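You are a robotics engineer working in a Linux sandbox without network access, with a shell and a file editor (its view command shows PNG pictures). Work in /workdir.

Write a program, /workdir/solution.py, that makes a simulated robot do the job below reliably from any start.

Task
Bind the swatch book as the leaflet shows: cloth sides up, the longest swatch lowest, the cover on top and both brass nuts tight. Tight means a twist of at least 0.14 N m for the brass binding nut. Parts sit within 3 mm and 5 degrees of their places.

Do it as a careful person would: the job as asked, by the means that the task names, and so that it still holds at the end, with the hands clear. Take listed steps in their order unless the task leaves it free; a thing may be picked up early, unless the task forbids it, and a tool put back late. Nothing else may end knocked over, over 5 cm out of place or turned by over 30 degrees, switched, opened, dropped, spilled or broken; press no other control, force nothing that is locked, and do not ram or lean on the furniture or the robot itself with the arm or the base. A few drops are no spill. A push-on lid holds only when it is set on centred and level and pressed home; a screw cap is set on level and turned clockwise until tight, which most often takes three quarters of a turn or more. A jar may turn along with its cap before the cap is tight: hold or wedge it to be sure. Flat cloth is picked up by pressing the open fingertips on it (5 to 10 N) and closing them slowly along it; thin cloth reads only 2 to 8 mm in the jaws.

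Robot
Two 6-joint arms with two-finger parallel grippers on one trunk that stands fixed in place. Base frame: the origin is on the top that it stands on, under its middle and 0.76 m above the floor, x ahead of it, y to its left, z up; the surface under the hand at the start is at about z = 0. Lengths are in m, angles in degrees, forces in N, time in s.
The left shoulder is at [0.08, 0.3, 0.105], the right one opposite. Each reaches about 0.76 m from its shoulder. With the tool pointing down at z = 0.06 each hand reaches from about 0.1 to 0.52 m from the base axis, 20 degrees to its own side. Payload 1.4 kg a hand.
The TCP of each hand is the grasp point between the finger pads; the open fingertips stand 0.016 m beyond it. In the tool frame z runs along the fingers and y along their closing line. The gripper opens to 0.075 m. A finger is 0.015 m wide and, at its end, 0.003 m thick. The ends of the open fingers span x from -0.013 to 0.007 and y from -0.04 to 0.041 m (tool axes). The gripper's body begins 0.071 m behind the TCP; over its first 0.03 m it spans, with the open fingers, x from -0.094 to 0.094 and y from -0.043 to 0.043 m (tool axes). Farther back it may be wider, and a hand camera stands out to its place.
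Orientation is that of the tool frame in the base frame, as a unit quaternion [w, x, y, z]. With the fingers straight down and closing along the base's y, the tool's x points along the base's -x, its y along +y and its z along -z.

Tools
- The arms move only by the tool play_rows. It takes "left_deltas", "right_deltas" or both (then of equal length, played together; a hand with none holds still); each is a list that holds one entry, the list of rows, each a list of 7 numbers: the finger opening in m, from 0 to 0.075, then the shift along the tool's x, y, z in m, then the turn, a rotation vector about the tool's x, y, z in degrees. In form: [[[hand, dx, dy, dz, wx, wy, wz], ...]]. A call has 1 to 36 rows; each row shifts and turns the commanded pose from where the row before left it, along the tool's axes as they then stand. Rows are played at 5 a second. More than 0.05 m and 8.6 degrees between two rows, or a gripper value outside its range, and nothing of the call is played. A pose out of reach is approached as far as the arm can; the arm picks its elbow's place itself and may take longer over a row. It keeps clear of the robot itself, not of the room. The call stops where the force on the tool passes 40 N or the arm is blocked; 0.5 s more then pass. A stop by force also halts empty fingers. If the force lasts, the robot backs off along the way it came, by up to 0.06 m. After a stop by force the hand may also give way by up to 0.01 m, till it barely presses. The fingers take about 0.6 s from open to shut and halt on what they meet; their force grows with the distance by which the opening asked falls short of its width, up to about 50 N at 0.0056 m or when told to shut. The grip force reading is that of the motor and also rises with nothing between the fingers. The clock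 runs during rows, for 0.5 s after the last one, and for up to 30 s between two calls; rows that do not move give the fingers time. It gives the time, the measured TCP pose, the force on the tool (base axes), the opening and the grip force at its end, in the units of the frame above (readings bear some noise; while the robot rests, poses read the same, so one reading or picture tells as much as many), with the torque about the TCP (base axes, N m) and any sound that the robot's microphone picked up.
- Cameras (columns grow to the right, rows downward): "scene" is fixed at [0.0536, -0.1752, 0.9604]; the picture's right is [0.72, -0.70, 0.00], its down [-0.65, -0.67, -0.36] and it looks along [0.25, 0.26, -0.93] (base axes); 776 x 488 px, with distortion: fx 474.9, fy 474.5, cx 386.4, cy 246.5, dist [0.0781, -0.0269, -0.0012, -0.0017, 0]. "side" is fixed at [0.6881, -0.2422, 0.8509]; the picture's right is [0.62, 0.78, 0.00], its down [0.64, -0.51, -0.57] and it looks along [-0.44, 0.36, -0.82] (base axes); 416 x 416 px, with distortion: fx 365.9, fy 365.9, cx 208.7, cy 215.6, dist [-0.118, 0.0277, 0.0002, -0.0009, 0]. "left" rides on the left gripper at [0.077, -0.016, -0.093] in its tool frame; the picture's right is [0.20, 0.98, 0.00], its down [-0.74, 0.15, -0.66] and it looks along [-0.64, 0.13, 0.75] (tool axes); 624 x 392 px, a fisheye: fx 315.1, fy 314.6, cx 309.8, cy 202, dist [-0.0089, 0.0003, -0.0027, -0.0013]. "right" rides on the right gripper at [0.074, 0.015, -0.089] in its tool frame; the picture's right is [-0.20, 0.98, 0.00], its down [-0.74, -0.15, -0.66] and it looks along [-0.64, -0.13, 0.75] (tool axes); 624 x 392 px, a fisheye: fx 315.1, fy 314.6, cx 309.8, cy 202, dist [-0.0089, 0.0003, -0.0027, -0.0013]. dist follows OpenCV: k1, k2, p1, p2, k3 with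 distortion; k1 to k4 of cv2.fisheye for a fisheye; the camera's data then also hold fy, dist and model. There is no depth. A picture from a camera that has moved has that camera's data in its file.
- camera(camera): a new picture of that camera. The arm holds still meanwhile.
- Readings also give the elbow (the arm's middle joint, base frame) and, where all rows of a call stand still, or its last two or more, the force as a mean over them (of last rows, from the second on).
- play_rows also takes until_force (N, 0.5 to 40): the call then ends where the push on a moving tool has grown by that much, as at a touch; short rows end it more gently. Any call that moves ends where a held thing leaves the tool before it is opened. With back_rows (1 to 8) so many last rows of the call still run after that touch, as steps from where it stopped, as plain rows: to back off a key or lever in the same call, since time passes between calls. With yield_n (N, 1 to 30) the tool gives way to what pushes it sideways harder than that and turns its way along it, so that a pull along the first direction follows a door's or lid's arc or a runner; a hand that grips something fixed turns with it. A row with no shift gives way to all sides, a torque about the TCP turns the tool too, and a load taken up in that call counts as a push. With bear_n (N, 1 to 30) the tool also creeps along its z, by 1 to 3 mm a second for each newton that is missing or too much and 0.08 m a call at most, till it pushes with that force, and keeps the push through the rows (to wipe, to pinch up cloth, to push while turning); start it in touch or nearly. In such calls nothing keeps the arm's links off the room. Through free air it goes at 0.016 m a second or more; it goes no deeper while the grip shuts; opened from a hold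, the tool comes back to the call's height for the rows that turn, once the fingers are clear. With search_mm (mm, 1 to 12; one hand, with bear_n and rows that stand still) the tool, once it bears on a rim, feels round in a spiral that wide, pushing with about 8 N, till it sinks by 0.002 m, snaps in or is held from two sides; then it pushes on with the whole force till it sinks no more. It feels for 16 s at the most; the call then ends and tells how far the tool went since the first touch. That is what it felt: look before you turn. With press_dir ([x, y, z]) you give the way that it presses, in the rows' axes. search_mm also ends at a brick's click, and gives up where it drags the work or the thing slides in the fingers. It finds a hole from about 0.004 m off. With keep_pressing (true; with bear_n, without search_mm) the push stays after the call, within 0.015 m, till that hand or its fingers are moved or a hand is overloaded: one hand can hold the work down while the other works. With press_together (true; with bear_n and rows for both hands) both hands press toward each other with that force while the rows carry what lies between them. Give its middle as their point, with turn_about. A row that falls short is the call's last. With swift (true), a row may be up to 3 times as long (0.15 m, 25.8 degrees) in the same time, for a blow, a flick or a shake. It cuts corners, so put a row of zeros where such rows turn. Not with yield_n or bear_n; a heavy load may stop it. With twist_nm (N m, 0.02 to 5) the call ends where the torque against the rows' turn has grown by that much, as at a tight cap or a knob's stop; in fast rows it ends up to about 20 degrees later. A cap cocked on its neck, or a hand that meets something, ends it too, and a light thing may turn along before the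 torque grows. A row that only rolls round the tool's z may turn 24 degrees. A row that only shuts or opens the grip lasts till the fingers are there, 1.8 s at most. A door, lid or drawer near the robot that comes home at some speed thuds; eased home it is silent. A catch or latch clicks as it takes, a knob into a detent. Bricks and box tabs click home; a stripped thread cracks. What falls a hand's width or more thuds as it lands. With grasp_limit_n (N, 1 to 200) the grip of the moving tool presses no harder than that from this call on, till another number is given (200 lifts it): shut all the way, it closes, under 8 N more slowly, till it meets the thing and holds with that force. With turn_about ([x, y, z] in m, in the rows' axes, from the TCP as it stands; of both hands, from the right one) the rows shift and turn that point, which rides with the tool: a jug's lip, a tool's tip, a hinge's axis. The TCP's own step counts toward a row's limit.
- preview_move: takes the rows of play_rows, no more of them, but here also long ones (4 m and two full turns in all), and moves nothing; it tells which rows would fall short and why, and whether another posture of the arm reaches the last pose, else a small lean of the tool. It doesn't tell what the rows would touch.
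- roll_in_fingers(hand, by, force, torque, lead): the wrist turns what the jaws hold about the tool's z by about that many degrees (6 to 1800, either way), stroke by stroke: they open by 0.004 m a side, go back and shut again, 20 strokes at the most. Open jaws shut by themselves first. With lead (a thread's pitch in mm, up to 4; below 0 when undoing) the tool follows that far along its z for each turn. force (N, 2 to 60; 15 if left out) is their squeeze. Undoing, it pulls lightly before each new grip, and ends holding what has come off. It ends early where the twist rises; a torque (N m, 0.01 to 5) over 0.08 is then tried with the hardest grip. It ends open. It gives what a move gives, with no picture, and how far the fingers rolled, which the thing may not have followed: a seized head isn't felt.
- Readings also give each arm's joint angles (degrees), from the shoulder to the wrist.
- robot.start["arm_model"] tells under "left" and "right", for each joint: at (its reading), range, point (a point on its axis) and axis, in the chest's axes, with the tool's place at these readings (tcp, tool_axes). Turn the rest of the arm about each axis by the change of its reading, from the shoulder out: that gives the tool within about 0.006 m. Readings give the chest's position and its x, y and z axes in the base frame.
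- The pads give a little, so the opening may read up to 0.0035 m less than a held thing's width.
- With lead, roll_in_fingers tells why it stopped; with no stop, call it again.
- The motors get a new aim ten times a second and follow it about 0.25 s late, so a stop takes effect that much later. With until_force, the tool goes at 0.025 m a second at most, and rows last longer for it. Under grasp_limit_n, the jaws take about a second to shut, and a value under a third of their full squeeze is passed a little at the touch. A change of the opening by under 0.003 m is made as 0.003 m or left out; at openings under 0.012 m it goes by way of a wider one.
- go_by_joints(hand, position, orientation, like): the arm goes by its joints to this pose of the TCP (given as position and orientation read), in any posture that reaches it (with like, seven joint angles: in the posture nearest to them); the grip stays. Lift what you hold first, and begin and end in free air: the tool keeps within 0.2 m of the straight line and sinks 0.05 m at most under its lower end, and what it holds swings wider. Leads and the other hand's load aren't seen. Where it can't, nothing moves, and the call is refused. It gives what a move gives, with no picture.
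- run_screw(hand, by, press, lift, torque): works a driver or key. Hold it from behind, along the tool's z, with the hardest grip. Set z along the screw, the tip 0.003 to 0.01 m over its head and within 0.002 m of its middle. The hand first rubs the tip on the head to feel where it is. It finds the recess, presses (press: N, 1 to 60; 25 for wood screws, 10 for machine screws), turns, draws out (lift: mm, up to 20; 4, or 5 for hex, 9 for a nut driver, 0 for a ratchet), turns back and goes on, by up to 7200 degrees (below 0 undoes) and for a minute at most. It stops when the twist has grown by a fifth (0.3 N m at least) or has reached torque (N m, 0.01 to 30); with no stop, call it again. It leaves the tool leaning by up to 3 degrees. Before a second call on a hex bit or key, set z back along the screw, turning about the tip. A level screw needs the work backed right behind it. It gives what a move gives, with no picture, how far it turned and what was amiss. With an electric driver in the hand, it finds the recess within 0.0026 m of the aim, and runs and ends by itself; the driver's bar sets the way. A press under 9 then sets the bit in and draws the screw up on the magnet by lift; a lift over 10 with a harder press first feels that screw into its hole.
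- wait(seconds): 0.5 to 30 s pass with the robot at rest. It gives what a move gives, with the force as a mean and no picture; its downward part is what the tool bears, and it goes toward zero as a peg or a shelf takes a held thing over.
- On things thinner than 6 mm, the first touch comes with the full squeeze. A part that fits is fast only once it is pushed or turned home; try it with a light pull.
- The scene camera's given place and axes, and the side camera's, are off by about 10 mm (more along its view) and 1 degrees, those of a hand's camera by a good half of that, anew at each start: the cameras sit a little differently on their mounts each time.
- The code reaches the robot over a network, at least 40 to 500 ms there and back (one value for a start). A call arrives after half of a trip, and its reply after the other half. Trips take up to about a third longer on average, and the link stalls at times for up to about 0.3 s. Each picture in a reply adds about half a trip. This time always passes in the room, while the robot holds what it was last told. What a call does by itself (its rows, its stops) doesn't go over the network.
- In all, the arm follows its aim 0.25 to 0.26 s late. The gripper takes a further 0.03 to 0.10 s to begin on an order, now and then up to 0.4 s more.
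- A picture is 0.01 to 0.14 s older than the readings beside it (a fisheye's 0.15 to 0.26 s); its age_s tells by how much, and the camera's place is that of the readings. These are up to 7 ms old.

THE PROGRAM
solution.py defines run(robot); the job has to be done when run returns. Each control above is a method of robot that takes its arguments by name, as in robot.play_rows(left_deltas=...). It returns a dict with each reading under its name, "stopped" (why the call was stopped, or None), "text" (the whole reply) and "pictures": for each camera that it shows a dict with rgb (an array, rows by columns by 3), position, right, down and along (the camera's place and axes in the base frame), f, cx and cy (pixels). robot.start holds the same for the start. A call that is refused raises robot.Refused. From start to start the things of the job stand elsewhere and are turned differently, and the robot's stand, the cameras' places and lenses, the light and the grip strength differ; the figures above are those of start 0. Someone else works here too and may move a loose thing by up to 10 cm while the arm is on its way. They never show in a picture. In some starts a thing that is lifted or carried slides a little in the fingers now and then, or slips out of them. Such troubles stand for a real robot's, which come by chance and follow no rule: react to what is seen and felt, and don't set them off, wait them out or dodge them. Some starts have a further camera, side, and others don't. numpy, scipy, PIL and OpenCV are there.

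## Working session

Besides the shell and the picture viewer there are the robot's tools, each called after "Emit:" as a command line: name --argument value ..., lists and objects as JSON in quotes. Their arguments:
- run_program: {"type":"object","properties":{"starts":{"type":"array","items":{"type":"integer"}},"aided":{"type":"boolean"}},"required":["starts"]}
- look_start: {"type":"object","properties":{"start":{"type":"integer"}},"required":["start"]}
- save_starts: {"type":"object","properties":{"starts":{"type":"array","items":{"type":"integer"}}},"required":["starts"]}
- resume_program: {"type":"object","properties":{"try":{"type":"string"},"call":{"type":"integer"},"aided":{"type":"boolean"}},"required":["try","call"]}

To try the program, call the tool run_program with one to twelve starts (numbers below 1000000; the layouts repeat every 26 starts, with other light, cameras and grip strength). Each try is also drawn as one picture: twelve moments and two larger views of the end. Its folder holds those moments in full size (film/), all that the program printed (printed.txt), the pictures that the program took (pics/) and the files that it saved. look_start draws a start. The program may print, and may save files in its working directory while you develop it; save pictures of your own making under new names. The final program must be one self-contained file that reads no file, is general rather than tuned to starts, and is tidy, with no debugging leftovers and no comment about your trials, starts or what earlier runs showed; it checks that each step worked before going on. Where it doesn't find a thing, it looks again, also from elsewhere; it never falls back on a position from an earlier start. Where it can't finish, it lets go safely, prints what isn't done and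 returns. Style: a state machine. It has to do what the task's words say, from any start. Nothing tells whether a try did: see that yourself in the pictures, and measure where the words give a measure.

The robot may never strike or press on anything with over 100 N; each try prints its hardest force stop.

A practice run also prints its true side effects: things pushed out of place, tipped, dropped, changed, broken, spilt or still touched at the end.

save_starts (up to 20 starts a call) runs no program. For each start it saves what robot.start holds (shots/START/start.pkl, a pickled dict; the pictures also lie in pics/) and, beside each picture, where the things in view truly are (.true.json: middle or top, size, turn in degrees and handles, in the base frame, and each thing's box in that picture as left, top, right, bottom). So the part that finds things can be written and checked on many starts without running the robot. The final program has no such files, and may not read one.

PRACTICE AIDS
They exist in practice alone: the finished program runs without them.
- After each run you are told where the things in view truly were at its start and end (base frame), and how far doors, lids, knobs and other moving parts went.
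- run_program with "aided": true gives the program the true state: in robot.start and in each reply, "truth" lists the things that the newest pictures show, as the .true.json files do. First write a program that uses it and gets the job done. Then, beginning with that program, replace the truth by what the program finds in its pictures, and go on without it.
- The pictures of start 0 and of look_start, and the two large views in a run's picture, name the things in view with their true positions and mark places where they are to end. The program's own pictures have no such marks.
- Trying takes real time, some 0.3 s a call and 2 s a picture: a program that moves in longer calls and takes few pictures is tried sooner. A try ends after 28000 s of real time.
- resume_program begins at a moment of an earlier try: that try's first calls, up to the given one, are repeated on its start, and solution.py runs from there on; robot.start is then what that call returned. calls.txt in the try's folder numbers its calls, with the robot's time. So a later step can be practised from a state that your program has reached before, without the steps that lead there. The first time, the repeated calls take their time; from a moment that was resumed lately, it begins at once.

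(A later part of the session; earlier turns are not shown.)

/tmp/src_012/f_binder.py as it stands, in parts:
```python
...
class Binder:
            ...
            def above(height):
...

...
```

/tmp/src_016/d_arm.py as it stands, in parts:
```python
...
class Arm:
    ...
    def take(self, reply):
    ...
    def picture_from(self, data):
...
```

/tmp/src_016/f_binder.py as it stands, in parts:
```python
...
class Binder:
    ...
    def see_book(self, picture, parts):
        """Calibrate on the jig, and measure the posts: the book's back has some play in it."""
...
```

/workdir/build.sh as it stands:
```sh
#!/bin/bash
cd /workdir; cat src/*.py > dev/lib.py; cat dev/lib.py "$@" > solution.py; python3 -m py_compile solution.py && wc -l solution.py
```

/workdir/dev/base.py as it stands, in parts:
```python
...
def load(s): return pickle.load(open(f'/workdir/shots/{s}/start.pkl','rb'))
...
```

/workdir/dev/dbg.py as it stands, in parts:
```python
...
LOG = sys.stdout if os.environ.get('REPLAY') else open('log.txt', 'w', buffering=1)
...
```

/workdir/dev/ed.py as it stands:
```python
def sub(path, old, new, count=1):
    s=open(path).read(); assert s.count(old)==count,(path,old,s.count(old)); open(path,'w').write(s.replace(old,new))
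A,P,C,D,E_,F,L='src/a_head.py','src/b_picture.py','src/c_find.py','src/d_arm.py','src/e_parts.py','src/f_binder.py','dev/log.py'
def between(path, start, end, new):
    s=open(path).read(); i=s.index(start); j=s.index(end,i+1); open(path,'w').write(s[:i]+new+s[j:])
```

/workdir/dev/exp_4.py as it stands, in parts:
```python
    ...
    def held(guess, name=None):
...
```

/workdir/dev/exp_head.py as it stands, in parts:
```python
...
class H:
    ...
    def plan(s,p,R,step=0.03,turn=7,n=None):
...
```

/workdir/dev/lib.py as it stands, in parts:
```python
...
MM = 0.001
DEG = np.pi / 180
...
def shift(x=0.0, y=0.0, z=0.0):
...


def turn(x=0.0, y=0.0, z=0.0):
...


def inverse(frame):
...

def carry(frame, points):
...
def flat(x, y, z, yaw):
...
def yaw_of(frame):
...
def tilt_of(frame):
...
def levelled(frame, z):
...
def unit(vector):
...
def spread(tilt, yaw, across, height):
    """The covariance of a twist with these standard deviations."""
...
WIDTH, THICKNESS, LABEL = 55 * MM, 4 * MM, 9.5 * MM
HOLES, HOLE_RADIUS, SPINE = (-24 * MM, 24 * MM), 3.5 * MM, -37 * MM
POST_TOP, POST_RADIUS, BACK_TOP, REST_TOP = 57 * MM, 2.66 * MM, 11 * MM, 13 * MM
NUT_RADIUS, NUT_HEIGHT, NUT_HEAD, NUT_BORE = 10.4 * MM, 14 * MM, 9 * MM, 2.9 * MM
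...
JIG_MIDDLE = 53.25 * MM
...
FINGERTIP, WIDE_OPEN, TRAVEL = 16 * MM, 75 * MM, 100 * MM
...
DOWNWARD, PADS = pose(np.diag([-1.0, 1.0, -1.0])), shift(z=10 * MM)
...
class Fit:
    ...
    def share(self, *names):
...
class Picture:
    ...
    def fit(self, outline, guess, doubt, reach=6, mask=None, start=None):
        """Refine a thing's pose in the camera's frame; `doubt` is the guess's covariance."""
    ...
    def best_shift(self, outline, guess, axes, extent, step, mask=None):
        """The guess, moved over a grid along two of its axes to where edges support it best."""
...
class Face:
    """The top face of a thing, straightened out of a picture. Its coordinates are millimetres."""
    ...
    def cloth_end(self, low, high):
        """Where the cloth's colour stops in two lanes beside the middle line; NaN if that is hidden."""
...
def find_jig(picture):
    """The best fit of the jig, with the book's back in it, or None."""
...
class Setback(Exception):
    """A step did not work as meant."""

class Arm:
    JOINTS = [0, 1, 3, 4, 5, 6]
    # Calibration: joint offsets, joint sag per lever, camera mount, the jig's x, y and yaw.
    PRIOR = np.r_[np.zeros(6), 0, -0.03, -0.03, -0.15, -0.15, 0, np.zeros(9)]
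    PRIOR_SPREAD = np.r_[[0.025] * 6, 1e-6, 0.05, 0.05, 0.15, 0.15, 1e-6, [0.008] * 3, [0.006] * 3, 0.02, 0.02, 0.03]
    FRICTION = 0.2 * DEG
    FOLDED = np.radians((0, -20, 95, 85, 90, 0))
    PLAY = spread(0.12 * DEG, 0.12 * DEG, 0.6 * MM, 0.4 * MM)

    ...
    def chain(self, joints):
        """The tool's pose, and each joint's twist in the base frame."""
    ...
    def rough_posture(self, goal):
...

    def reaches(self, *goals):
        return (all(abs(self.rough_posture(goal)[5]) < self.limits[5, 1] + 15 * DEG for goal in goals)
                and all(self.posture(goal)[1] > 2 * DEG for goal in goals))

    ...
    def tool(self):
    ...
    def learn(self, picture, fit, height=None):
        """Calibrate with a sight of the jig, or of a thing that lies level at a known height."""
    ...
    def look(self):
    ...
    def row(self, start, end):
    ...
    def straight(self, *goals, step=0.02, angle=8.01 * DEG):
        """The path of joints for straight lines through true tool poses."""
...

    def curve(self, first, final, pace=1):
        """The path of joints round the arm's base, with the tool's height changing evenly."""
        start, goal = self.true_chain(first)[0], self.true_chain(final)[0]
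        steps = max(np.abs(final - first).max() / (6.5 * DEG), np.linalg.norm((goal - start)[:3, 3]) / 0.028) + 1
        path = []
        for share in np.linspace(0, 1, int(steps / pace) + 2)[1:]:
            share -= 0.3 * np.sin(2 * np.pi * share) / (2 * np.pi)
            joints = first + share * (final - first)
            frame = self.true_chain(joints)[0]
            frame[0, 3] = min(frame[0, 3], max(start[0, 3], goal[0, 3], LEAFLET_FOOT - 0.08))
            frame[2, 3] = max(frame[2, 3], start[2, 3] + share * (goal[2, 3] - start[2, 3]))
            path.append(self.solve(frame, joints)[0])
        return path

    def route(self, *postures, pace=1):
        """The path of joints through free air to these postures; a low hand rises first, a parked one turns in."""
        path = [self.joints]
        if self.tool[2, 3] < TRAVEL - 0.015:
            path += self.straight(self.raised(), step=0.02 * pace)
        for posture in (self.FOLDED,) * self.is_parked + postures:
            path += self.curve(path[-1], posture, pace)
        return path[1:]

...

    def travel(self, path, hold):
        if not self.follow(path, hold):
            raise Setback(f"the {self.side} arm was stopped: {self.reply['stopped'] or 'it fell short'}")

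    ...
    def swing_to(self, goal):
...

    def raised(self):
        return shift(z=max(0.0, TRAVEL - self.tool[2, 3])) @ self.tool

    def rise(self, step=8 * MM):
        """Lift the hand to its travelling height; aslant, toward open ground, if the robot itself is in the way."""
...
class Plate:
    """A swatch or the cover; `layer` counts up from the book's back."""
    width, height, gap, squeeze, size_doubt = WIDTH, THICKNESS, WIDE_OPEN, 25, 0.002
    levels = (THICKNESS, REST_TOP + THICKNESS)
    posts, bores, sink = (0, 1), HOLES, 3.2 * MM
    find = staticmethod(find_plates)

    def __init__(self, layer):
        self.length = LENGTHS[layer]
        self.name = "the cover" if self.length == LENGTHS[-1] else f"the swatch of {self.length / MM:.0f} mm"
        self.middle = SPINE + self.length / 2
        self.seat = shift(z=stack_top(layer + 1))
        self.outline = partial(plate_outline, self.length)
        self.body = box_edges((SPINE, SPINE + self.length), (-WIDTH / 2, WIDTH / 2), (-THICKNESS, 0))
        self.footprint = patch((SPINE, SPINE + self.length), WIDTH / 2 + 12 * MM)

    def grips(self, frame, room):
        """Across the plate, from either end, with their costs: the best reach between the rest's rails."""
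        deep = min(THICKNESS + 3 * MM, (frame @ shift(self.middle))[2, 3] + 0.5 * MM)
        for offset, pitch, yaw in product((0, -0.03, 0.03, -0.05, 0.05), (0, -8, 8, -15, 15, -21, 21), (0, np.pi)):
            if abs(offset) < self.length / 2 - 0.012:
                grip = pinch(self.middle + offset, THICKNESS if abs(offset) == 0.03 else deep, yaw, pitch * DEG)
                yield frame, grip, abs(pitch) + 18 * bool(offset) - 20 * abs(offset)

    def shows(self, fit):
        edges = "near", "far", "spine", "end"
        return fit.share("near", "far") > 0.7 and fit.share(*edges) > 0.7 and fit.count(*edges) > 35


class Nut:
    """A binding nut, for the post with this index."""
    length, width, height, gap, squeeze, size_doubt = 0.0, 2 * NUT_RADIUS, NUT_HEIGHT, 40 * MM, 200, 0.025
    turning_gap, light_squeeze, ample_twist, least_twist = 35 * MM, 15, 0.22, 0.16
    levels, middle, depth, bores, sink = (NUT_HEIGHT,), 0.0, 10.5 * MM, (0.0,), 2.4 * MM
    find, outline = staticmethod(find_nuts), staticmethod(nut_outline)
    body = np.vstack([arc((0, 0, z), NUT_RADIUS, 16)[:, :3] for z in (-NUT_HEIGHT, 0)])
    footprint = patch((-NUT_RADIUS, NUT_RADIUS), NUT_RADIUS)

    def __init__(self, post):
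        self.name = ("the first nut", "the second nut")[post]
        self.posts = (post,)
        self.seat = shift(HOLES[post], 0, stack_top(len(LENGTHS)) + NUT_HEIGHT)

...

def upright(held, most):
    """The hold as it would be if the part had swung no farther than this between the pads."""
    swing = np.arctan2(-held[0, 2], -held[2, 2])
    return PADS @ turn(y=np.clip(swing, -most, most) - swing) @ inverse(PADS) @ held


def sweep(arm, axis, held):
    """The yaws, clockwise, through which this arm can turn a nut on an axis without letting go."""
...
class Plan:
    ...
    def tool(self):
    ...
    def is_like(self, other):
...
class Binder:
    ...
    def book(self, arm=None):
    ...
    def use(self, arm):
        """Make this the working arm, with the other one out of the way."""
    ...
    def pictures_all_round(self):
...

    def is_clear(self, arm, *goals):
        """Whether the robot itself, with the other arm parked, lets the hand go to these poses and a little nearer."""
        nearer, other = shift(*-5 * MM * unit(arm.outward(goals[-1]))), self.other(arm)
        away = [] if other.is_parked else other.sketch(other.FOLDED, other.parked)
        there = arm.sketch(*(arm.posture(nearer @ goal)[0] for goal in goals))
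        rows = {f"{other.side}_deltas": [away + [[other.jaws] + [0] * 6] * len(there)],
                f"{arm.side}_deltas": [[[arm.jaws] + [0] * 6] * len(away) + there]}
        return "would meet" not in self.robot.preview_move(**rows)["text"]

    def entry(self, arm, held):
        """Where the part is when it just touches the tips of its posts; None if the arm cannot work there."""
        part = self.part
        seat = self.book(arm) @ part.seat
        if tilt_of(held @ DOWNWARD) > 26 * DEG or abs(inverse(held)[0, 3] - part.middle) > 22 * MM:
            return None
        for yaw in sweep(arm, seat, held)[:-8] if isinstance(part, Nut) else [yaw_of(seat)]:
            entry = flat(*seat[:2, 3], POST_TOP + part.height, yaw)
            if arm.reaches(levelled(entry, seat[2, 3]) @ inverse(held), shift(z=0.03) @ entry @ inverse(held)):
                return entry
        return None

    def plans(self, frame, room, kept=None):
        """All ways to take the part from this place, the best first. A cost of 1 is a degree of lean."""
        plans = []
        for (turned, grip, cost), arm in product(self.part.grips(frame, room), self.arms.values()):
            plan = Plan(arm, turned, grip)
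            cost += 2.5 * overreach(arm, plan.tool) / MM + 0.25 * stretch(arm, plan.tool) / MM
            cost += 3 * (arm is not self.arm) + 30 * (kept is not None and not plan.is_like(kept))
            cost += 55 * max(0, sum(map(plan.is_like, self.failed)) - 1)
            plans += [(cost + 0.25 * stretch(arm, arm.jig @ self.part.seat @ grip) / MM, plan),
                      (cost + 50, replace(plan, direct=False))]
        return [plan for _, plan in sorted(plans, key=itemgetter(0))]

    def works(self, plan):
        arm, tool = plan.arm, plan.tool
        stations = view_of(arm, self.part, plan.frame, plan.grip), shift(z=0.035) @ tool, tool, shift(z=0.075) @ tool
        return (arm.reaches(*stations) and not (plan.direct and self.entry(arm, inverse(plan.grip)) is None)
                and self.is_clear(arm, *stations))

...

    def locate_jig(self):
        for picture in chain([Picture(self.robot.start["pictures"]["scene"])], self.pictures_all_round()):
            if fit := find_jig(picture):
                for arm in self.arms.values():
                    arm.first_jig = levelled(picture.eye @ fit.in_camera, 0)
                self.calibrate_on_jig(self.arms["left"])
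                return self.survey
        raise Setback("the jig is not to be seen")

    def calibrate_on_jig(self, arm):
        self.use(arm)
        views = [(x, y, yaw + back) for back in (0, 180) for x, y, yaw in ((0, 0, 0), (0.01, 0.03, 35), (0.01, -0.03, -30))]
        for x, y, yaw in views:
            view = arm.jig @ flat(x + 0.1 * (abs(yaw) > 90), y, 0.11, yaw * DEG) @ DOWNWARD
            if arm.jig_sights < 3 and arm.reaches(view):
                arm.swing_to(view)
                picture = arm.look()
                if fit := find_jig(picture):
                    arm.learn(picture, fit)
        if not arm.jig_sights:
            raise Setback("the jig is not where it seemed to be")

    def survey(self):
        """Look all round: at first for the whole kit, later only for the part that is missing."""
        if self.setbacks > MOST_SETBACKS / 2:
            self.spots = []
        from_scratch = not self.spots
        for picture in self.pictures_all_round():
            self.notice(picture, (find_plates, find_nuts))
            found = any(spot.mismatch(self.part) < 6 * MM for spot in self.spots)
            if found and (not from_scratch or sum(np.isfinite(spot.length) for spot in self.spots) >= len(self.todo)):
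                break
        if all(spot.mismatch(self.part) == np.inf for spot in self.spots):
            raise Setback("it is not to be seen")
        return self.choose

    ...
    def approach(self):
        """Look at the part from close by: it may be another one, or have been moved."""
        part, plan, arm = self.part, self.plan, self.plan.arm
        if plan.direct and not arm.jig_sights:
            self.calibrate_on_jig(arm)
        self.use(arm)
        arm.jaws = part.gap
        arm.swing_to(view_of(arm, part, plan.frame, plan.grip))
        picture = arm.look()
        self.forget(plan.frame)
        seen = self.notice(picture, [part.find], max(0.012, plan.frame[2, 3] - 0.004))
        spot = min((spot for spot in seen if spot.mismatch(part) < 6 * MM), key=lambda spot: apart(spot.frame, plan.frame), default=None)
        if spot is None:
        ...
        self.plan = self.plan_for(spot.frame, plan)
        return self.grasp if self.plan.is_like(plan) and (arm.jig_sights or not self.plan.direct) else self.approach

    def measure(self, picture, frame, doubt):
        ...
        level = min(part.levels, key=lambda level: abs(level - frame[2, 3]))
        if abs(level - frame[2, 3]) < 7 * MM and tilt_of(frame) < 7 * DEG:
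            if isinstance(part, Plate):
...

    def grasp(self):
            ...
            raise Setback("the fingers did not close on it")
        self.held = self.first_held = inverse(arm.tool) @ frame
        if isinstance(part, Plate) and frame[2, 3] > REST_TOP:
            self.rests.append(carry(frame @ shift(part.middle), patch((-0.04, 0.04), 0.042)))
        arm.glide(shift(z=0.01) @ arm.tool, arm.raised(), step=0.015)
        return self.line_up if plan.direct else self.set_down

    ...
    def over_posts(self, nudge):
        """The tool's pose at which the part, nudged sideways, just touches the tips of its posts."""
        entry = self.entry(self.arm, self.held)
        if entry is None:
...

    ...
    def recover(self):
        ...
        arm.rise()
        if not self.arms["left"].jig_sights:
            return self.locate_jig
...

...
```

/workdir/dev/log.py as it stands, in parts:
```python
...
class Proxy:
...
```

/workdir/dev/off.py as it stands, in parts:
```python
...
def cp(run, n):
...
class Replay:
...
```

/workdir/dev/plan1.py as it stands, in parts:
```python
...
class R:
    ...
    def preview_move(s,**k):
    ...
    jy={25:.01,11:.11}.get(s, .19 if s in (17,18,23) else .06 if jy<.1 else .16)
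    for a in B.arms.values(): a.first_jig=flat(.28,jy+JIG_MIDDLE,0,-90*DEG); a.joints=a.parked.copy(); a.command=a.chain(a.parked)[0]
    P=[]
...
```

```bash
cd /workdir; cat > /tmp/e1.py <<'E'
exec(open('/workdir/dev/ed.py').read())
# arm
sub(D,'''    def reaches(self, *goals):
        return (all(abs(self.rough_posture(goal)[5]) < self.limits[5, 1] + 15 * DEG for goal in goals)
                and all(self.posture(goal)[1] > 2 * DEG for goal in goals))''','''    def reaches(self, *goals, margin=2 * DEG):
        return (all(abs(self.rough_posture(goal)[5]) < self.limits[5, 1] + 15 * DEG for goal in goals)
                and all(self.posture(goal)[1] > margin for goal in goals))''')
sub(D,'def curve(self, first, final, pace=1):','def curve(self, first, final):')
sub(D,'int(steps / pace) + 2','int(steps) + 2')
between(D,'    def route(self','    def travel(self','''    def route(self, *postures):
        """The path of joints through free air to these postures; a low hand rises first, a parked one turns in."""
        path = [self.joints]
        if self.tool[2, 3] < TRAVEL - 0.015:
            path += self.straight(self.raised())
        for posture in (self.FOLDED,) * self.is_parked + postures:
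            path += self.curve(path[-1], posture)
        return path[1:]

    def sketch(self, *postures, short_rows=0):
        """The route to these postures as rows for a preview: up to nine long ones, then the short last ones."""
        path = self.route(*postures)
        split = max(0, len(path) - short_rows)
        path = path[:split][::-(split // 9 + 1)][::-1] + path[split:]
        poses = [self.chain(joints + self.trim)[0] for joints in path]
        return [self.row(start, end) for start, end in zip([self.command] + poses, poses)]

''')
# binder
between(F,'    def is_clear(self','    def plans(self','''    def is_clear(self, arm, *goals):
        """Whether the robot itself, with the other arm parked, lets the hand go to these poses and a little beyond."""
        other, outward = self.other(arm), arm.outward(goals[-1])
        beyond = shift(*4 * MM * unit(outward) * np.sign(np.linalg.norm(outward) - 0.25))
        away = [] if other.is_parked else other.sketch(other.FOLDED, other.parked)
        there = arm.sketch(*(arm.posture(beyond @ goal)[0] for goal in goals), short_rows=18)
        rows = {f"{other.side}_deltas": [away + [[other.jaws] + [0] * 6] * len(there)],
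                f"{arm.side}_deltas": [[[arm.jaws] + [0] * 6] * len(away) + there]}
        return "would meet" not in self.robot.preview_move(**rows)["text"]

    def entry(self, arm, held, margin):
        """Where the part is when it just touches the tips of its posts; None if the arm cannot work there."""
        part = self.part
        seat = self.book(arm) @ part.seat
        if not arm.jig_sights or tilt_of(held @ DOWNWARD) > 26 * DEG or abs(inverse(held)[0, 3] - part.middle) > 22 * MM:
            return None
        for yaw in sweep(arm, seat, held)[:-8] if isinstance(part, Nut) else [yaw_of(seat)]:
            entry = flat(*seat[:2, 3], POST_TOP + part.height, yaw)
            stations = levelled(entry, seat[2, 3]), shift(z=0.03) @ entry
            if arm.reaches(*(station @ inverse(held) for station in stations), margin=margin):
                return entry
        return None

''')
sub(F,'self.entry(arm, inverse(plan.grip)) is None','self.entry(arm, inverse(plan.grip), 4 * DEG) is None')
sub(F,'self.entry(self.arm, self.held)','self.entry(self.arm, self.held, 1.5 * DEG)')
between(F,'    def locate_jig(self','    def survey(self','''    def locate_jig(self):
        for picture in chain([Picture(self.robot.start["pictures"]["scene"])], self.pictures_all_round()):
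            if fit := find_jig(picture):
                for arm in reversed(self.arms.values()):
                    if not arm.jig_sights:
                        arm.first_jig = levelled(picture.eye @ fit.in_camera, 0)
                        self.calibrate_on_jig(arm)
                if self.arms["left"].jig_sights:
                    return self.survey
        raise Setback("the jig is not to be seen")

    def calibrate_on_jig(self, arm):
        """Look at the jig from three sides."""
        self.use(arm)
        for yaw in (0, 35, -35, 180, 145, 215):
            aims = [arm.jig @ flat(JIG_MIDDLE, 0, 0, yaw * DEG) @ DOWNWARD @ turn(y=pitch * DEG) for pitch in (0, -12, -24, 12)]
            views = [view for view in map(lifted, (aim @ shift(0.08, 0, -0.11) for aim in aims)) if arm.reaches(view)]
            if views and arm.jig_sights < 3:
                arm.swing_to(views[0])
                picture = arm.look()
                if fit := find_jig(picture):
                    arm.learn(picture, fit)

''')
sub(F,'''        if plan.direct and not arm.jig_sights:
            self.calibrate_on_jig(arm)
''','')
sub(F,'return self.grasp if self.plan.is_like(plan) and (arm.jig_sights or not self.plan.direct) else self.approach','return self.grasp if self.plan.is_like(plan) else self.approach')
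sub(F,'if abs(level - frame[2, 3]) < 7 * MM and tilt_of(frame) < 7 * DEG:','if self.arm.jig_sights and abs(level - frame[2, 3]) < part.level_doubt and tilt_of(frame) < 7 * DEG:')
sub(E_,'    levels = (THICKNESS, REST_TOP + THICKNESS)\n','    levels, level_doubt = (THICKNESS, REST_TOP + THICKNESS), 4.5 * MM\n')
sub(E_,'    levels, middle, depth, bores, sink = (NUT_HEIGHT,), 0.0, 10.5 * MM, (0.0,), 2.4 * MM\n','    levels, level_doubt = (NUT_HEIGHT,), 9 * MM\n    middle, depth, bores, sink = 0.0, 10.5 * MM, (0.0,), 2.4 * MM\n')
sub(F,'self.held = self.first_held = inverse(arm.tool) @ frame','self.held = self.first_held = centred(inverse(arm.tool) @ frame)')
sub(E_,'def upright(held, most):','''def centred(held):
    """The hold as it is once the fingers have squared the part up and pushed it to their middle."""
    across = held[:3, 1] * np.sign(held[1, 1])
    squared = PADS @ turn(*np.cross(across, (0, 1, 0))) @ inverse(PADS) @ held
    return shift(y=-squared[1, 3]) @ squared


def upright(held, most):''')
sub(D,'''    def raised(self):
        return shift(z=max(0.0, TRAVEL - self.tool[2, 3])) @ self.tool

''','')
s=open(D).read().replace('self.raised()','lifted(self.tool)'); open(D,'w').write(s)
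sub(F,'arm.raised()','lifted(arm.tool)')
sub(D,'class Arm:','''def lifted(tool):
    """The pose at travelling height, or above."""
    return shift(z=max(0.0, TRAVEL - tool[2, 3])) @ tool


class Arm:''')
E
python3 /tmp/e1.py; ./build.sh; grep -n "raised" -r src dev/*.py | grep -v lib.py | head; sed -i 's/a.first_jig=flat(.28,jy+JIG_MIDDLE,0,-90\*DEG);/a.first_jig=flat(.28,jy+JIG_MIDDLE,0,-90*DEG); a.sightings=[(None,)];/' dev/plan1.py; (python3 dev/plan1.py 0 1 2 3 4 5 6 7 8 9 10 11 12 > /tmp/p1.txt &  python3 dev/plan1.py 13 14 15 16 17 18 19 20 21 22 23 24 25 > /tmp/p2.txt; wait); cat /tmp/p1.txt /tmp/p2.txt
```

```text
1611 solution.py
 0 0.06 rR8 |lR0>0.12,0.10,150|lS0 |rR8 |lS-8|rR8 |rR8 |lS0 |lS8 |l-15p-0/27|l-135p-0/27 5s pv15 27 196
 1 0.16 lS15|lR0 |lS0 |lS8 |lS0 |lS21|lS8 |lS0 |lS0 |l-90p-0/27|l-45p-0/27 2s pv12 26 153
 2 0.16 lS15|lR0 |lS0 |lS8 |lS0 |rS0>0.14,0.10,-30|lS8 |lS0 |lS0 |l75p-10/27|l90p-0/27 3s pv15 26 167
 3 0.16 lS15|lR0 |lR0 |lS8 |lR0 |rS0>0.14,0.10,-30|lS8 |lR0 |lS0 |l90p-0/27|l90p-0/27 3s pv15 26 163
 4 0.06 rR8 |lR-8@-50>0.15,0.12,-105|lS0 |lS8 |lS0 |rR8 |rR8 |lS0 |lS0 |l90p-0/27|r90p20/25 5s pv39 27 176
 5 0.06 rR8 |lR-15>0.12,0.10,-30|lS0 |rR8 |lS0 |rR8 |rR8 |lS0 |lS0 |l-90p-0/27|l90p-0/27 5s pv26 27 269
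 6 0.06 rR8 |lS0 |lS0 |rR8 |lS0 |rS0!6>0.15,0.00,-180|rR8 |lS0 |lS8 |l-90p-0/27|l90p-0/27 3s pv15 27 240
 7 0.16 lS15|lR0 |lR0 |lS8 |lR0 |lS21|lS8 |lR0 |lS0 |l-105p-0/27|l-90p-0/27 3s pv13 26 179
 8 0.06 rR8 |lR0>0.17,0.16,-105|lS0 |rR8 |lS0 |rR8 |rR8 |lS0 |lS0 |l-15p20/27|l-90p-0/27 3s pv16 27 170
 9 0.06 rR8 |lR-8>0.12,0.12,-15|lS0 |rR8 |lS0 |rR8 |rR8 |lS0 |lS0 |l0p20/27!8|l90p-0/27 9s pv21 27 255
10 0.16 lS8 |lR0 |lS0 |rR0>0.15,0.08,-90|lS0 |lS15|lS8 |lS0 |lS0 |l90p-0/27|l15p-0/27 3s pv18 26 166
11 0.11 rR15|lS0 |lS0 |lS8 |lS0 |rR15|lS15|lS0 |lS0 |l-45p10/27|l90p-0/27 2s pv11 27 163
12 0.06 rR8 |lS0@50>0.14,-0.10,-150|lS0 |rR8 |lS0 |rR8 |rR8 |lS0 |lS15|l90p-0/27|l-90p-0/27 4s pv29 27 210
13 0.06 rR8 |lS0 |lS0 |rR8 |lS0 |rR8 |rR8 |lS0 |lS8 |l-90p10/27|l-90p-0/27 2s pv11 27 156
14 0.16 lS15|lS0 |lS0 |lS15|lS0 |lS15|lS8 |lS0 |lS0 |l30p-0/27|l-90p-0/27 2s pv12 26 152
15 0.16 rR21|lR0 |lS0 |lS8 |lR0 |rS0>0.14,0.12,30|lS15|lS0 |lS0 |l-120p-0/27|l90p-0/27 3s pv15 27 181
16 0.16 lS15|lR0 |lS0 |lS8 |lS0 |rR0>0.15,0.10,-90|lS8 |lS0 |lS0 |l90p-0/27|l90p-0/27 3s pv15 26 159
17 0.19 lS15|lR0 |lS0 |lS8 |lR0 |lS21|lS8 |lS0 |lS0 |l-90p-0/27|l-90p-0/27 2s pv11 26 169
18 0.19 lS15|lR0 |lS0 |lS0 |lS0 |rR0>0.15,0.10,-90|lS8 |lS0 |lS0 |l-90p-0/27|r0p30/11>0.18,0.16,0 8s pv20 27 166
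19 0.16 lS15|lS0 |lS0 |lS8 |lS0 |lS21|lS8 |lS0 |lS0 |l90p-0/27|l-75p-0/27 2s pv11 26 160
20 0.06 rR8 |lS0 |lS0 |rR8 |lS0 |rR8 |rR8 |lS0 |lS8 |l-135p-0/27|r60p20/25!2 2s pv11 27 196
21 0.06 rR8 |lS-15>0.12,0.12,-15|lS0 |rR8 |lS0 |rR8!4|rR8 |lS0 |lS8 |l60p-0/27|l-90p-0/27 4s pv26 27 163
22 0.06 rR8 |lS0 |lS0 |rR8 |lS0 |rR8 |rR8 |lS0 |lS21|l-90p-0/27|l90p-0/27 2s pv11 27 170
23 0.19 lS8 |lR0 |lS0 |lS8 |lS0 |lS15|lS8 |lS0 |lS0 |l90p-0/27|l-90p-0/27 2s pv11 26 161
24 0.16 lS15|lR0@-50>0.15,0.12,-105|lS0 |lS8 |lS0 |lS21|lS8 |lS0 |lS0 |l-75p20/27|l-90p-0/27 5s pv34 27 169
25 0.01 rR0 |lS0 |lS0 |rR0 |lS0 |rR8 |rR8 |lS0 |rR8 |l90p-0/27|l-45p-0/27 2s pv11 27 151
```

```bash
cd /workdir; cat > /tmp/e2.py <<'E'
exec(open('/workdir/dev/ed.py').read())
between(F,'    def locate_jig(self','    def survey(self','''    def locate_jig(self):
        left, right = self.arms.values()
        for picture in chain([Picture(self.robot.start["pictures"]["scene"])], self.pictures_all_round()):
            if fit := find_jig(picture):
                self.calibrate_on_jig(left, levelled(picture.eye @ fit.in_camera, 0))
                if left.jig_sights:
                    self.calibrate_on_jig(right, left.jig)
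                    return self.survey
        raise Setback("the jig is not to be seen")

    def calibrate_on_jig(self, arm, guess):
        """Look at the jig from three sides."""
        self.use(arm)
        if not arm.jig_sights:
            arm.first_jig = guess
        for yaw in (0, 35, -35, 180, 145, 215):
            middle = arm.jig @ flat(JIG_MIDDLE, 0, 0, yaw * DEG) @ DOWNWARD
            views = [lifted(middle @ turn(y=pitch * DEG) @ shift(0.08, 0, -0.11)) for pitch in (0, -12, -24, 12)]
            if arm.jig_sights < 3 and (views := list(filter(arm.reaches, views))):
                arm.swing_to(views[0])
                picture = arm.look()
                if fit := find_jig(picture):
                    arm.learn(picture, fit)

''')
sub(F,'if not self.arms["left"].jig_sights:','if self.arms["right"].first_jig is None:')
E
python3 /tmp/e2.py; ./build.sh; grep -h "flat " runs/01[56]_*/log.txt | awk '{print $2}' | sort | uniq -c; grep -H "flat False" runs/01[56]_*/log.txt | cut -c1-260; cat dev/bank.py | head -40; ls dev/bank | tr '\n' ' '
```

```text
1612 solution.py
      3 False
    161 True
runs/016_start30/log.txt:    flat False spine:17/18 near:15/47 far:40/47 hole 0:11/20 hole 1:5/20 end:11/14 [-0.0 0.5 0.2 | 0.1 -0.1 -0.2] TRUE(278 69 17 yaw -92 tilt 0)
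runs/016_start30/log.txt:    flat False spine:15/18 near:35/47 far:37/47 hole 0:7/20 hole 1:14/20 end:14/14 [-0.1 -0.5 0.1 | 0.0 0.1 -1.8] TRUE(278 69 17 yaw -92 tilt 0)
runs/016_start30/log.txt:    flat False spine:17/18 near:19/47 far:38/47 hole 0:8/20 hole 1:4/20 end:12/14 [-0.1 0.4 0.2 | 0.1 -0.0 -0.2] TRUE(278 69 17 yaw -92 tilt 0)
"""collect the pictures in which the program searched for loose parts -> /tmp/bank_RUN.pkl"""
exec(open('/workdir/dev/off.py').read())
import re
for run in sys.argv[1:]:
    R=Replay(run); out=[]; states=[(int(m[1]),m[2],int(m[3])) for m in re.finditer(r'#(\d+) (\w+) \[(\d+)\]',open(R.dir+'/log.txt').read())]
    cache={}
    for i,(n,what,args,r) in enumerate(R.R):
        if what!='camera': continue
        k,state,done=[s for s in states if s[0]<n][-1]
        if k not in cache: cache={k:cp(run,k)[1]}
        B=cache[k]; c=args['camera']
        if c not in B.arms: continue
        a=B.arms[c]; a.take([x for x in R.R[:i] if x[1] not in('camera','preview_move')][-1][3] if i else R.start)
        out.append(dict(run=run,n=n,state=state,done=done,file=R.files[n],data=r['pictures'][c],truth=r.get('truth',[]),side=c,arm=pickle.dumps(a),cp=k))
    pickle.dump(out,open(f'/workdir/dev/bank/{run}.pkl','wb')); print(run,len(out))
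015_start0.pkl 015_start1.pkl 015_start12.pkl 015_start18.pkl 015_start2.pkl 015_start21.pkl 015_start24.pkl 015_start25.pkl 015_start4.pkl 015_start5.pkl 015_start7.pkl 015_start9.pkl 
```

```bash
cd /workdir; cat > dev/t24.py <<'E'
"""bank of inspect pictures -> /tmp/insp.pkl"""
exec(open('/workdir/dev/off.py').read())
import re,io
out=[]
for d in sorted(glob.glob('/workdir/runs/01[56]_*')):
    run=os.path.basename(d); R=Replay(run)
    for m in re.finditer(r'#(\d+) inspect \[(\d+)\]',open(d+'/log.txt').read()):
        k=int(m[1]); n=min(x[0] for x in R.R if x[0]>k and x[1]=='camera')
        name,B,_=cp(run,k); r=[x for x in R.R if x[0]==n][0]; c=r[2]['camera']
        for a in B.arms.values(): a.take([x for x in R.R if x[0]<n and x[1] not in ('camera','preview_move')][-1][3])
        B.held=None
        data={**r[3]['pictures'][c],'rgb':cv2.imread(R.files[n])[...,::-1].copy()}
        p=B.arm.picture_from(data); LOG=io.StringIO(); B.robot=Proxy(R,n); B.see_book(p,B.done+[B.part]); B.robot=None
        out.append((run,n,B.part.length,len(B.done),B.book(),p.eye,data,p.clear))
pickle.dump(out,open('/tmp/insp.pkl','wb')); print(len(out))
E
python3 dev/t24.py
```

```text
164
```

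```bash
cd /workdir; cat > dev/t25.py <<'E'
import sys,pickle; sys.path.insert(0,'/workdir/dev')
from lib import *
np.set_printoptions(precision=2,suppress=True,linewidth=200)
def judge(picture,part,seat):
    guess=inverse(picture.eye)@seat
    doubt=spread(0.3*DEG,1.2*DEG,0.8*MM,0.4*MM)
    starts=[picture.best_shift(part.outline,guess@turn(z=yaw*DEG),np.eye(3)[:2],1.5*MM,0.5*MM) for yaw in (0,-1,1,-2,2)]
    fit=max((picture.fit(part.outline,guess,doubt,3,start=s) for s in [guess]+starts),key=lambda f:f.score)
    off=inverse(guess)@fit.in_camera
    rise=np.abs(carry(off,part.body)-part.body)[:,2].max()
    return [np.hypot(*off[:2,3])*1e3,abs(np.degrees(yaw_of(off))),rise*1e3]+[fit.share(k) for k in ('spine','end','near','far')]+[fit.share('hole 0','hole 1')]+[fit.visible['spine'],fit.visible['end']]
res={}
for run,n,L,k,book,eye,data,clear in pickle.load(open('/tmp/insp.pkl','rb'))[int(sys.argv[1])::2]:
    p=Picture(data,eye); p.clear=clear; part=Plate(k); seat=book@part.seat
    cases={'pos':(part,seat),'up4':(part,seat@shift(z=-.004)),'up8':(part,seat@shift(z=-.008)),'up15':(part,seat@shift(z=-.015)),'tilt':(part,seat@turn(y=3*DEG)@shift(z=-.003)),'side':(part,seat@shift(y=.006)),'along':(part,seat@shift(x=.006))}
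    if k<8: cases['next']=(Plate(k+1),book@Plate(k+1).seat)
    for c,a in cases.items(): res.setdefault(c,[]).append((run,n,k,judge(p,*a)))
pickle.dump(res,open(f'/tmp/j{sys.argv[1]}.pkl','wb'))
E
(python3 dev/t25.py 0 & python3 dev/t25.py 1; wait); cat > /tmp/j.py <<'E'
import pickle,numpy as np
np.set_printoptions(precision=2,suppress=True,linewidth=200)
a,b=(pickle.load(open(f'/tmp/j{i}.pkl','rb')) for i in (0,1)); res={k:a[k]+b[k] for k in a}
print('xy yaw rise spine end near far holes vs ve')
for c,v in res.items():
    X=np.array([x[3] for x in v]); print(c,len(X)); print(np.percentile(X,[0,3,50,97,100],axis=0))
def ok(x): return x[0]<2.5 and x[1]<3.5 and x[2]<2.5 and min(x[3],x[4])>.45 and max(x[5],x[6])>.7 and (x[7]>.35 or min(x[5],x[6])>.6)
for c,v in res.items(): print(c,sum(ok(x[3]) for x in v),len(v))
for x in res['pos']:
    if not ok(x[3]): print(x[:3],np.array(x[3]))
E
python3 /tmp/j.py
```

```text
xy yaw rise spine end near far holes vs ve
pos 164
[[ 0.03  0.    0.05  0.11  0.    0.02  0.16  0.33 18.   14.  ]
 [ 0.12  0.02  0.1   0.5   0.42  0.14  0.62  0.47 18.   14.  ]
 [ 0.59  0.26  0.37  1.    0.86  1.    1.    0.7  18.   14.  ]
 [ 1.22  1.44  1.09  1.    1.    1.    1.    0.88 18.   14.  ]
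 [ 2.4   2.17  2.29  1.    1.    1.    1.    0.95 18.   14.  ]]
up4 164
[[ 0.    0.01  0.22  0.    0.    0.    0.    0.1  18.   14.  ]
 [ 0.21  0.02  0.52  0.    0.06  0.    0.    0.15 18.   14.  ]
 [ 1.17  0.27  1.12  1.    0.57  0.8   0.84  0.47 18.   14.  ]
 [ 2.2   1.61  2.27  1.    1.    1.    1.    0.75 18.   14.  ]
 [ 2.89  2.05  2.66  1.    1.    1.    1.    0.8  18.   14.  ]]
up8 164
[[ 0.33  0.    0.02  0.    0.    0.    0.    0.   18.   14.  ]
 [ 0.48  0.01  0.04  0.05  0.    0.    0.    0.05 18.   14.  ]
 [ 1.44  0.24  0.25  1.    0.5   0.98  0.03  0.25 18.   14.  ]
 [ 2.85  1.23  0.92  1.    1.    1.    1.    0.45 18.   14.  ]
 [ 3.16  1.94  1.31  1.    1.    1.    1.    0.53 18.   14.  ]]
up15 164
[[ 0.25  0.    0.02  0.    0.    0.    0.    0.   18.   14.  ]
 [ 0.4   0.01  0.03  0.    0.    0.1   0.    0.   18.   14.  ]
 [ 1.68  0.23  0.19  0.89  0.18  0.98  0.03  0.15 18.   14.  ]
 [ 3.57  1.24  0.64  1.    1.    1.    1.    0.4  18.   14.  ]
 [ 4.04  2.05  0.75  1.    1.    1.    1.    0.47 18.   14.  ]]
tilt 164
[[ 0.09  0.    0.1   0.    0.    0.    0.    0.17 18.   14.  ]
 [ 0.25  0.02  0.25  0.32  0.    0.02  0.06  0.23 18.   14.  ]
 [ 0.94  0.46  0.56  1.    0.46  0.9   0.82  0.45 18.   14.  ]
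 [ 2.1   1.42  1.11  1.    1.    1.    1.    0.62 18.   14.  ]
 [ 2.68  1.8   1.44  1.    1.    1.    1.    0.72 18.   14.  ]]
side 164
[[ 0.14  0.    0.03  0.    0.29  0.    0.    0.   18.   14.  ]
 [ 0.37  0.01  0.06  0.38  0.42  0.    0.    0.03 18.   14.  ]
 [ 1.48  0.58  0.23  0.83  0.79  0.11  0.62  0.2  18.   14.  ]
 [ 2.87  2.68  0.55  0.95  0.94  0.56  1.    0.35 18.   14.  ]
 [ 3.49  2.98  0.68  1.    1.    0.6   1.    0.45 18.   14.  ]]
along 164
[[ 0.03  0.    0.03  0.    0.    0.    0.52  0.1  18.   14.  ]
 [ 0.15  0.01  0.07  0.    0.21  0.16  0.64  0.17 18.   14.  ]
 [ 0.63  0.25  0.33  0.06  0.64  0.95  0.97  0.33 18.   14.  ]
 [ 1.59  1.42  1.68  0.33  1.    1.    1.    0.5  18.   14.  ]
 [ 3.12  2.18  2.42  0.94  1.    1.    1.    0.55 18.   14.  ]]
next 147
[[ 0.06  0.    0.03  0.    0.    0.    0.    0.17 18.   14.  ]
 [ 0.37  0.01  0.14  0.13  0.    0.22  0.    0.25 18.   14.  ]
 [ 1.25  0.24  0.85  1.    0.5   0.86  0.84  0.5  18.   14.  ]
 [ 2.64  1.28  1.65  1.    0.71  1.    1.    0.82 18.   14.  ]
 [ 2.94  2.02  1.84  1.    0.79  1.    1.    0.85 18.   14.  ]]
pos 150 164
up4 62 164
up8 5 164
up15 0 164
tilt 60 164
side 0 164
along 0 164
next 59 147
('015_start18', 77, 1) [ 0.84  0.03  0.18  0.33  1.    0.91  1.    0.78 18.   14.  ]
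('015_start21', 258, 5) [ 0.49  0.26  0.57  1.    0.07  0.94  1.    0.72 18.   14.  ]
('016_start27', 63, 1) [ 1.16  0.09  0.24  0.11  1.    0.85  1.    0.85 18.   14.  ]
('016_start32', 165, 3) [ 0.59  0.19  0.84  0.94  0.36  1.    1.    0.78 18.   14.  ]
('016_start34', 44, 0) [ 0.92  0.19  1.62  0.89  0.57  0.7   0.62  0.75 18.   14.  ]
('016_start35', 243, 5) [ 0.42  0.04  0.58  0.89  0.36  1.    0.94  0.75 18.   14.  ]
('016_start38', 46, 0) [ 0.69  0.13  0.42  0.89  0.43  0.42  1.    0.7  18.   14.  ]
('016_start39', 177, 5) [ 0.59  0.1   0.49  0.89  0.    0.94  1.    0.85 18.   14.  ]
('015_start1', 38, 0) [ 0.21  0.56  0.41  1.    0.93  0.6   0.34  0.8  18.   14.  ]
('015_start2', 66, 1) [ 0.19  0.24  1.14  0.11  0.93  1.    0.98  0.85 18.   14.  ]
('015_start25', 201, 5) [ 0.45  0.66  0.62  0.83  0.07  0.94  0.97  0.6  18.   14.  ]
('015_start7', 188, 6) [ 0.58  0.08  0.28  1.    0.43  1.    1.    0.62 18.   14.  ]
('016_start38', 118, 1) [ 0.32  2.08  0.52  0.39  0.86  0.89  1.    0.75 18.   14.  ]
('016_start50', 40, 0) [ 0.78  0.01  0.58  1.    1.    0.58  0.62  0.78 18.   14.  ]
```

```bash
cd /workdir; cat > dev/t25.py <<'E'
import sys,pickle; sys.path.insert(0,'/workdir/dev')
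from lib import *
np.set_printoptions(precision=2,suppress=True,linewidth=200)
def judge(picture,part,seat):
    guess=inverse(picture.eye)@seat
    doubt=spread(0.3*DEG,1.2*DEG,0.8*MM,0.4*MM)
    starts=[picture.best_shift(part.outline,guess@turn(z=yaw*DEG),np.eye(3)[:2],1.5*MM,0.5*MM) for yaw in (0,-1.5,1.5)]
    fit=max((picture.fit(part.outline,guess,doubt,3,start=s) for s in [guess]+starts),key=lambda f:f.score)
    off=inverse(guess)@fit.in_camera
    rise=np.abs(carry(off,part.body)-part.body)[:,2].max()
    face=Face(picture,fit.in_camera,(-45,165),(-26,27))
    e1,e2=face.cloth_end(19,24),face.cloth_end(0,13)+LABEL
    e=np.fmin(e1,e2)
    return [np.hypot(*off[:2,3])*1e3,abs(np.degrees(yaw_of(off))),rise*1e3]+[fit.share(k) for k in ('spine','end','near','far')]+[fit.share('hole 0','hole 1')]+[(x-SPINE-part.length)*1e3 for x in (e1,e2,e)]
res={}
for run,n,L,k,book,eye,data,clear in pickle.load(open('/tmp/insp.pkl','rb'))[int(sys.argv[1])::2]:
    p=Picture(data,eye); p.clear=clear; part=Plate(k); seat=book@part.seat
    cases={'pos':(part,seat),'up4':(part,seat@shift(z=-.004)),'up8':(part,seat@shift(z=-.008)),'up15':(part,seat@shift(z=-.015)),'tilt':(part,seat@turn(y=3*DEG)@shift(z=-.003)),'side':(part,seat@shift(y=.006)),'along':(part,seat@shift(x=.006))}
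    if k<8: cases['next']=(Plate(k+1),book@Plate(k+1).seat)
    for c,a in cases.items(): res.setdefault(c,[]).append((run,n,k,judge(p,*a)))
pickle.dump(res,open(f'/tmp/j{sys.argv[1]}.pkl','wb'))
E
(python3 dev/t25.py 0 & python3 dev/t25.py 1; wait); cat > /tmp/j.py <<'E'
import pickle,numpy as np
np.set_printoptions(precision=1,suppress=True,linewidth=200)
a,b=(pickle.load(open(f'/tmp/j{i}.pkl','rb')) for i in (0,1)); res={k:a[k]+b[k] for k in a}
for c,v in res.items():
    X=np.array([x[3] for x in v])[:,8:]; print(c,len(X),np.isnan(X).sum(0),*np.nanpercentile(X,[0,3,50,97,100],axis=0).T)
for x in res['pos']:
    if not abs(x[3][-1])<3: print(x[:3],np.array(x[3]))
E
python3 /tmp/j.py
```

```text
pos 164 [0 0 0] [-1.5 -0.5  0.5  1.5  3.5] [-86.  -64.1  -1.    9.1  12. ] [-86.  -64.1  -1.    1.    1.5]
up4 164 [0 0 0] [-0.5 -0.5  1.5  5.5  9.5] [-86.  -62.1  -1.   11.   12. ] [-86.  -62.1  -1.    2.1   3. ]
up8 164 [0 0 0] [-10.5  -2.6   5.5  10.5  15.5] [-81. -66.  -4.  13.  14.] [-81.  -66.   -4.    7.1   9. ]
up15 164 [3 0 0] [-18.5 -17.5  10.5  22.7  28.5] [-78.  -62.1  -7.   19.   24. ] [-78.  -62.1  -8.   16.   24. ]
tilt 164 [0 0 0] [-2.5 -1.5  5.5 16.6 17.5] [-84. -66.  -2.  13.  15.] [-84. -66.  -2.   9.  10.]
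side 164 [0 0 0] [-11.5 -10.5  -0.5   4.6   8.5] [-85.  -64.1  -1.   10.   11. ] [-85.  -64.1  -9.5   0.5   4.5]
along 164 [0 0 0] [-10.5  -9.5  -6.5  -2.4  -0.5] [-80. -71.  -7.   4.   6.] [-80. -71.  -7.  -5.  -2.]
next 147 [0 0 0] [ 2.5  4.5  8.5 13.5 14.5] [-76.  -53.2   9.   13.6  15. ] [-76.  -53.2   8.5  13.3  14.5]
('015_start0', 112, 2) [  0.6   0.2   0.4   1.    0.9   0.7   1.    0.7  -0.5 -56.  -56. ]
('015_start1', 125, 3) [  0.4   0.2   0.4   1.    0.8   1.    1.    0.7   0.5 -52.  -52. ]
('015_start1', 171, 5) [  0.9   0.4   0.1   0.8   0.6   1.    1.    0.7   2.5 -19.  -19. ]
('015_start12', 138, 2) [  0.6   0.5   0.1   1.    0.9   0.6   1.    0.6   0.5 -57.  -57. ]
('015_start18', 124, 3) [  0.9   0.3   0.3   1.    0.9   1.    1.    0.6   0.5 -51.  -51. ]
('015_start2', 43, 0) [  0.2   0.1   0.4   1.    1.    0.2   1.    0.6  -1.5 -45.  -45. ]
('015_start2', 89, 2) [  1.    0.8   1.    1.    0.6   1.    1.    0.7  -0.5 -57.  -57. ]
('015_start2', 134, 4) [  1.2   0.4   0.8   1.    0.6   1.    1.    0.8  -0.5 -42.  -42. ]
('015_start2', 181, 6) [  1.    0.8   0.6   1.    0.6   1.    1.    0.8  -0.5 -22.  -22. ]
('015_start21', 130, 1) [  0.7   0.3   0.2   1.    0.9   1.    1.    0.7   0.5 -65.  -65. ]
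('015_start25', 105, 2) [  0.6   0.2   0.2   1.    0.6   0.8   1.    0.6  -0.5 -57.  -57. ]
('015_start25', 176, 4) [  0.8   0.2   0.4   1.    0.6   1.    1.    0.7   0.5 -41.  -41. ]
('015_start5', 71, 0) [  0.7   0.5   0.3   0.9   0.9   0.8   1.    0.6   0.5 -86.  -86. ]
('015_start7', 123, 3) [  0.2   0.3   0.8   1.    0.7   1.    1.    0.8   0.5 -43.  -43. ]
('015_start7', 165, 5) [  1.2   0.2   0.6   0.9   0.6   1.    1.    0.8  -0.5 -24.  -24. ]
('016_start27', 162, 5) [  0.6   0.1   0.2   1.    0.6   1.    1.    0.8  -0.5 -18.  -18. ]
('016_start31', 141, 2) [  0.8   0.4   0.5   1.    0.9   0.9   1.    0.6   0.5 -61.  -61. ]
('016_start31', 193, 4) [  0.5   0.2   0.5   1.    0.9   1.    1.    0.7  -0.5 -42.  -42. ]
('016_start32', 102, 1) [  0.4   0.2   0.3   1.    0.9   1.    0.6   0.8  -0.5 -64.  -64. ]
('016_start34', 123, 2) [  0.8   0.8   0.3   1.    0.8   1.    1.    0.7   0.5 -55.  -55. ]
('016_start34', 175, 4) [  0.8   0.7   0.4   1.    0.8   1.    1.    0.7   0.5 -40.  -40. ]
('016_start38', 144, 2) [  0.6   1.3   0.3   0.7   0.9   1.    0.9   0.7   0.5 -58.  -58. ]
('016_start38', 198, 4) [  0.7   0.    0.3   1.    0.7   1.    1.    0.7   0.5 -40.  -40. ]
('016_start41', 114, 0) [  0.9   0.4   1.    0.9   1.    0.8   0.9   0.8  -0.5 -86.  -86. ]
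('016_start41', 162, 2) [  0.4   0.    0.3   1.    0.7   1.    1.    0.4   1.5 -56.  -56. ]
('016_start41', 284, 6) [  0.9   0.2   0.3   1.    0.9   1.    1.    0.8   3.5 -18.  -18. ]
('016_start44', 42, 0) [  0.6   0.1   0.2   1.    1.    1.    0.9   0.8  -0.5 -45.  -45. ]
('016_start44', 93, 2) [  0.3   0.7   0.4   1.    0.7   0.6   1.    0.6  -0.5 -56.  -56. ]
('016_start44', 142, 4) [  0.7   0.5   0.3   1.    0.8   0.8   1.    0.6  -0.5 -42.  -42. ]
('016_start44', 214, 6) [  0.5   0.2   0.2   1.    0.6   1.    1.    0.8  -0.5 -21.  -21. ]
('015_start0', 90, 1) [  0.3   0.1   0.4   1.    1.    1.    1.    0.7   0.5 -64.  -64. ]
('015_start0', 198, 5) [  0.4   0.1   0.1   0.5   0.8   1.    1.    0.8   0.5 -33.  -33. ]
('015_start1', 38, 0) [  0.2   0.6   0.4   1.    0.9   0.6   0.3   0.8  -0.5 -50.  -50. ]
('015_start1', 85, 2) [  0.9   0.2   0.3   1.    0.6   0.8   1.    0.7  -0.5 -59.  -59. ]
('015_start1', 147, 4) [  0.4   0.3   0.2   1.    0.9   1.    1.    0.7  -0.5 -42.  -42. ]
('015_start1', 194, 6) [  0.2   0.1   0.3   1.    0.9   1.    1.    0.9  -0.5 -22.  -22. ]
('015_start18', 53, 0) [  0.2   0.4   0.4   1.    0.9   0.2   0.9   0.7  -0.5 -50.  -50. ]
('015_start18', 100, 2) [  0.7   0.5   0.4   0.8   0.7   1.    0.9   0.7   0.5 -57.  -57. ]
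('015_start18', 147, 4) [  0.4   0.5   0.3   1.    0.9   1.    1.    0.8  -0.5 -43.  -43. ]
('015_start2', 112, 3) [  0.4   0.1   0.4   0.9   0.7   1.    1.    0.8   0.5 -50.  -50. ]
('015_start2', 157, 5) [  0.9   0.    0.3   1.    0.8   1.    1.    0.8   1.5 -18.  -18. ]
('015_start21', 154, 2) [  0.6   0.2   0.4   1.    0.7   0.7   1.    0.7  -0.5 -58.  -58. ]
('015_start21', 205, 4) [  0.6   1.2   0.2   1.    0.6   1.    1.    0.6   0.5 -43.  -43. ]
('015_start7', 51, 0) [  0.6   0.3   0.5   1.    0.8   0.8   0.6   0.6  -0.5 -59.  -59. ]
('015_start7', 188, 6) [  0.6   0.1   0.3   1.    0.4   1.    1.    0.7  -1.5 -22.  -22. ]
('016_start27', 41, 0) [  1.1   0.    0.4   1.    1.    0.1   1.    0.6  -0.5 -71.  -71. ]
('016_start27', 90, 2) [  1.    0.    0.8   1.    0.7   0.4   1.    0.8  -0.5 -59.  -59. ]
('016_start27', 138, 4) [  0.9   0.3   1.    1.    0.7   0.9   1.    0.8  -0.5 -42.  -42. ]
('016_start27', 186, 6) [  0.6   0.    0.3   1.    0.6   0.8   1.    0.7  -0.5 -22.  -22. ]
('016_start30', 179, 1) [  0.2   2.2   0.1   0.8   0.9   0.9   1.    0.8   0.5 -66.  -66. ]
('016_start32', 127, 2) [  0.6   0.3   0.2   1.    0.7   1.    0.8   0.6  -0.5 -55.  -55. ]
('016_start32', 191, 4) [  0.7   0.2   0.3   1.    0.7   1.    1.    0.8  -0.5 -42.  -42. ]
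('016_start34', 98, 1) [  0.8   0.3   0.4   1.    1.    1.    1.    0.8   0.5 -61.  -61. ]
('016_start34', 223, 5) [  0.7   0.    0.1   0.7   0.7   1.    1.    0.6   0.5 -28.  -28. ]
('016_start35', 139, 2) [  0.3   0.3   0.4   0.9   0.7   1.    1.    0.7   0.5 -59.  -59. ]
('016_start35', 189, 4) [  2.4   0.3   0.4   1.    0.5   1.    1.    0.7  -0.5 -43.  -43. ]
('016_start39', 94, 2) [  0.5   0.1   0.2   1.    0.7   0.7   1.    0.7  -0.5 -56.  -56. ]
('016_start39', 150, 4) [  0.7   2.1   0.3   1.    0.9   0.9   1.    0.6   0.5 -41.  -41. ]
('016_start41', 261, 5) [  0.6   0.5   0.1   1.    0.8   1.    1.    0.8   0.5 -33.  -33. ]
('016_start42', 40, 0) [  0.6   0.1   0.5   1.    1.    0.7   1.    0.6  -0.5 -47.  -47. ]
('016_start42', 88, 2) [  0.3   0.1   0.4   1.    0.7   0.8   1.    0.7   0.5 -57.  -57. ]
('016_start42', 134, 4) [  0.9   0.5   0.7   1.    0.6   1.    1.    0.8   0.5 -42.  -42. ]
('016_start42', 270, 6) [  0.8   0.1   0.2   1.    0.7   0.7   1.    0.6  -0.5 -22.  -22. ]
('016_start44', 191, 5) [  0.6   0.1   0.1   1.    0.7   1.    1.    0.8   0.5 -33.  -33. ]
('016_start50', 40, 0) [  0.8   0.    0.6   1.    1.    0.6   0.6   0.8  -0.5 -56.  -56. ]
```

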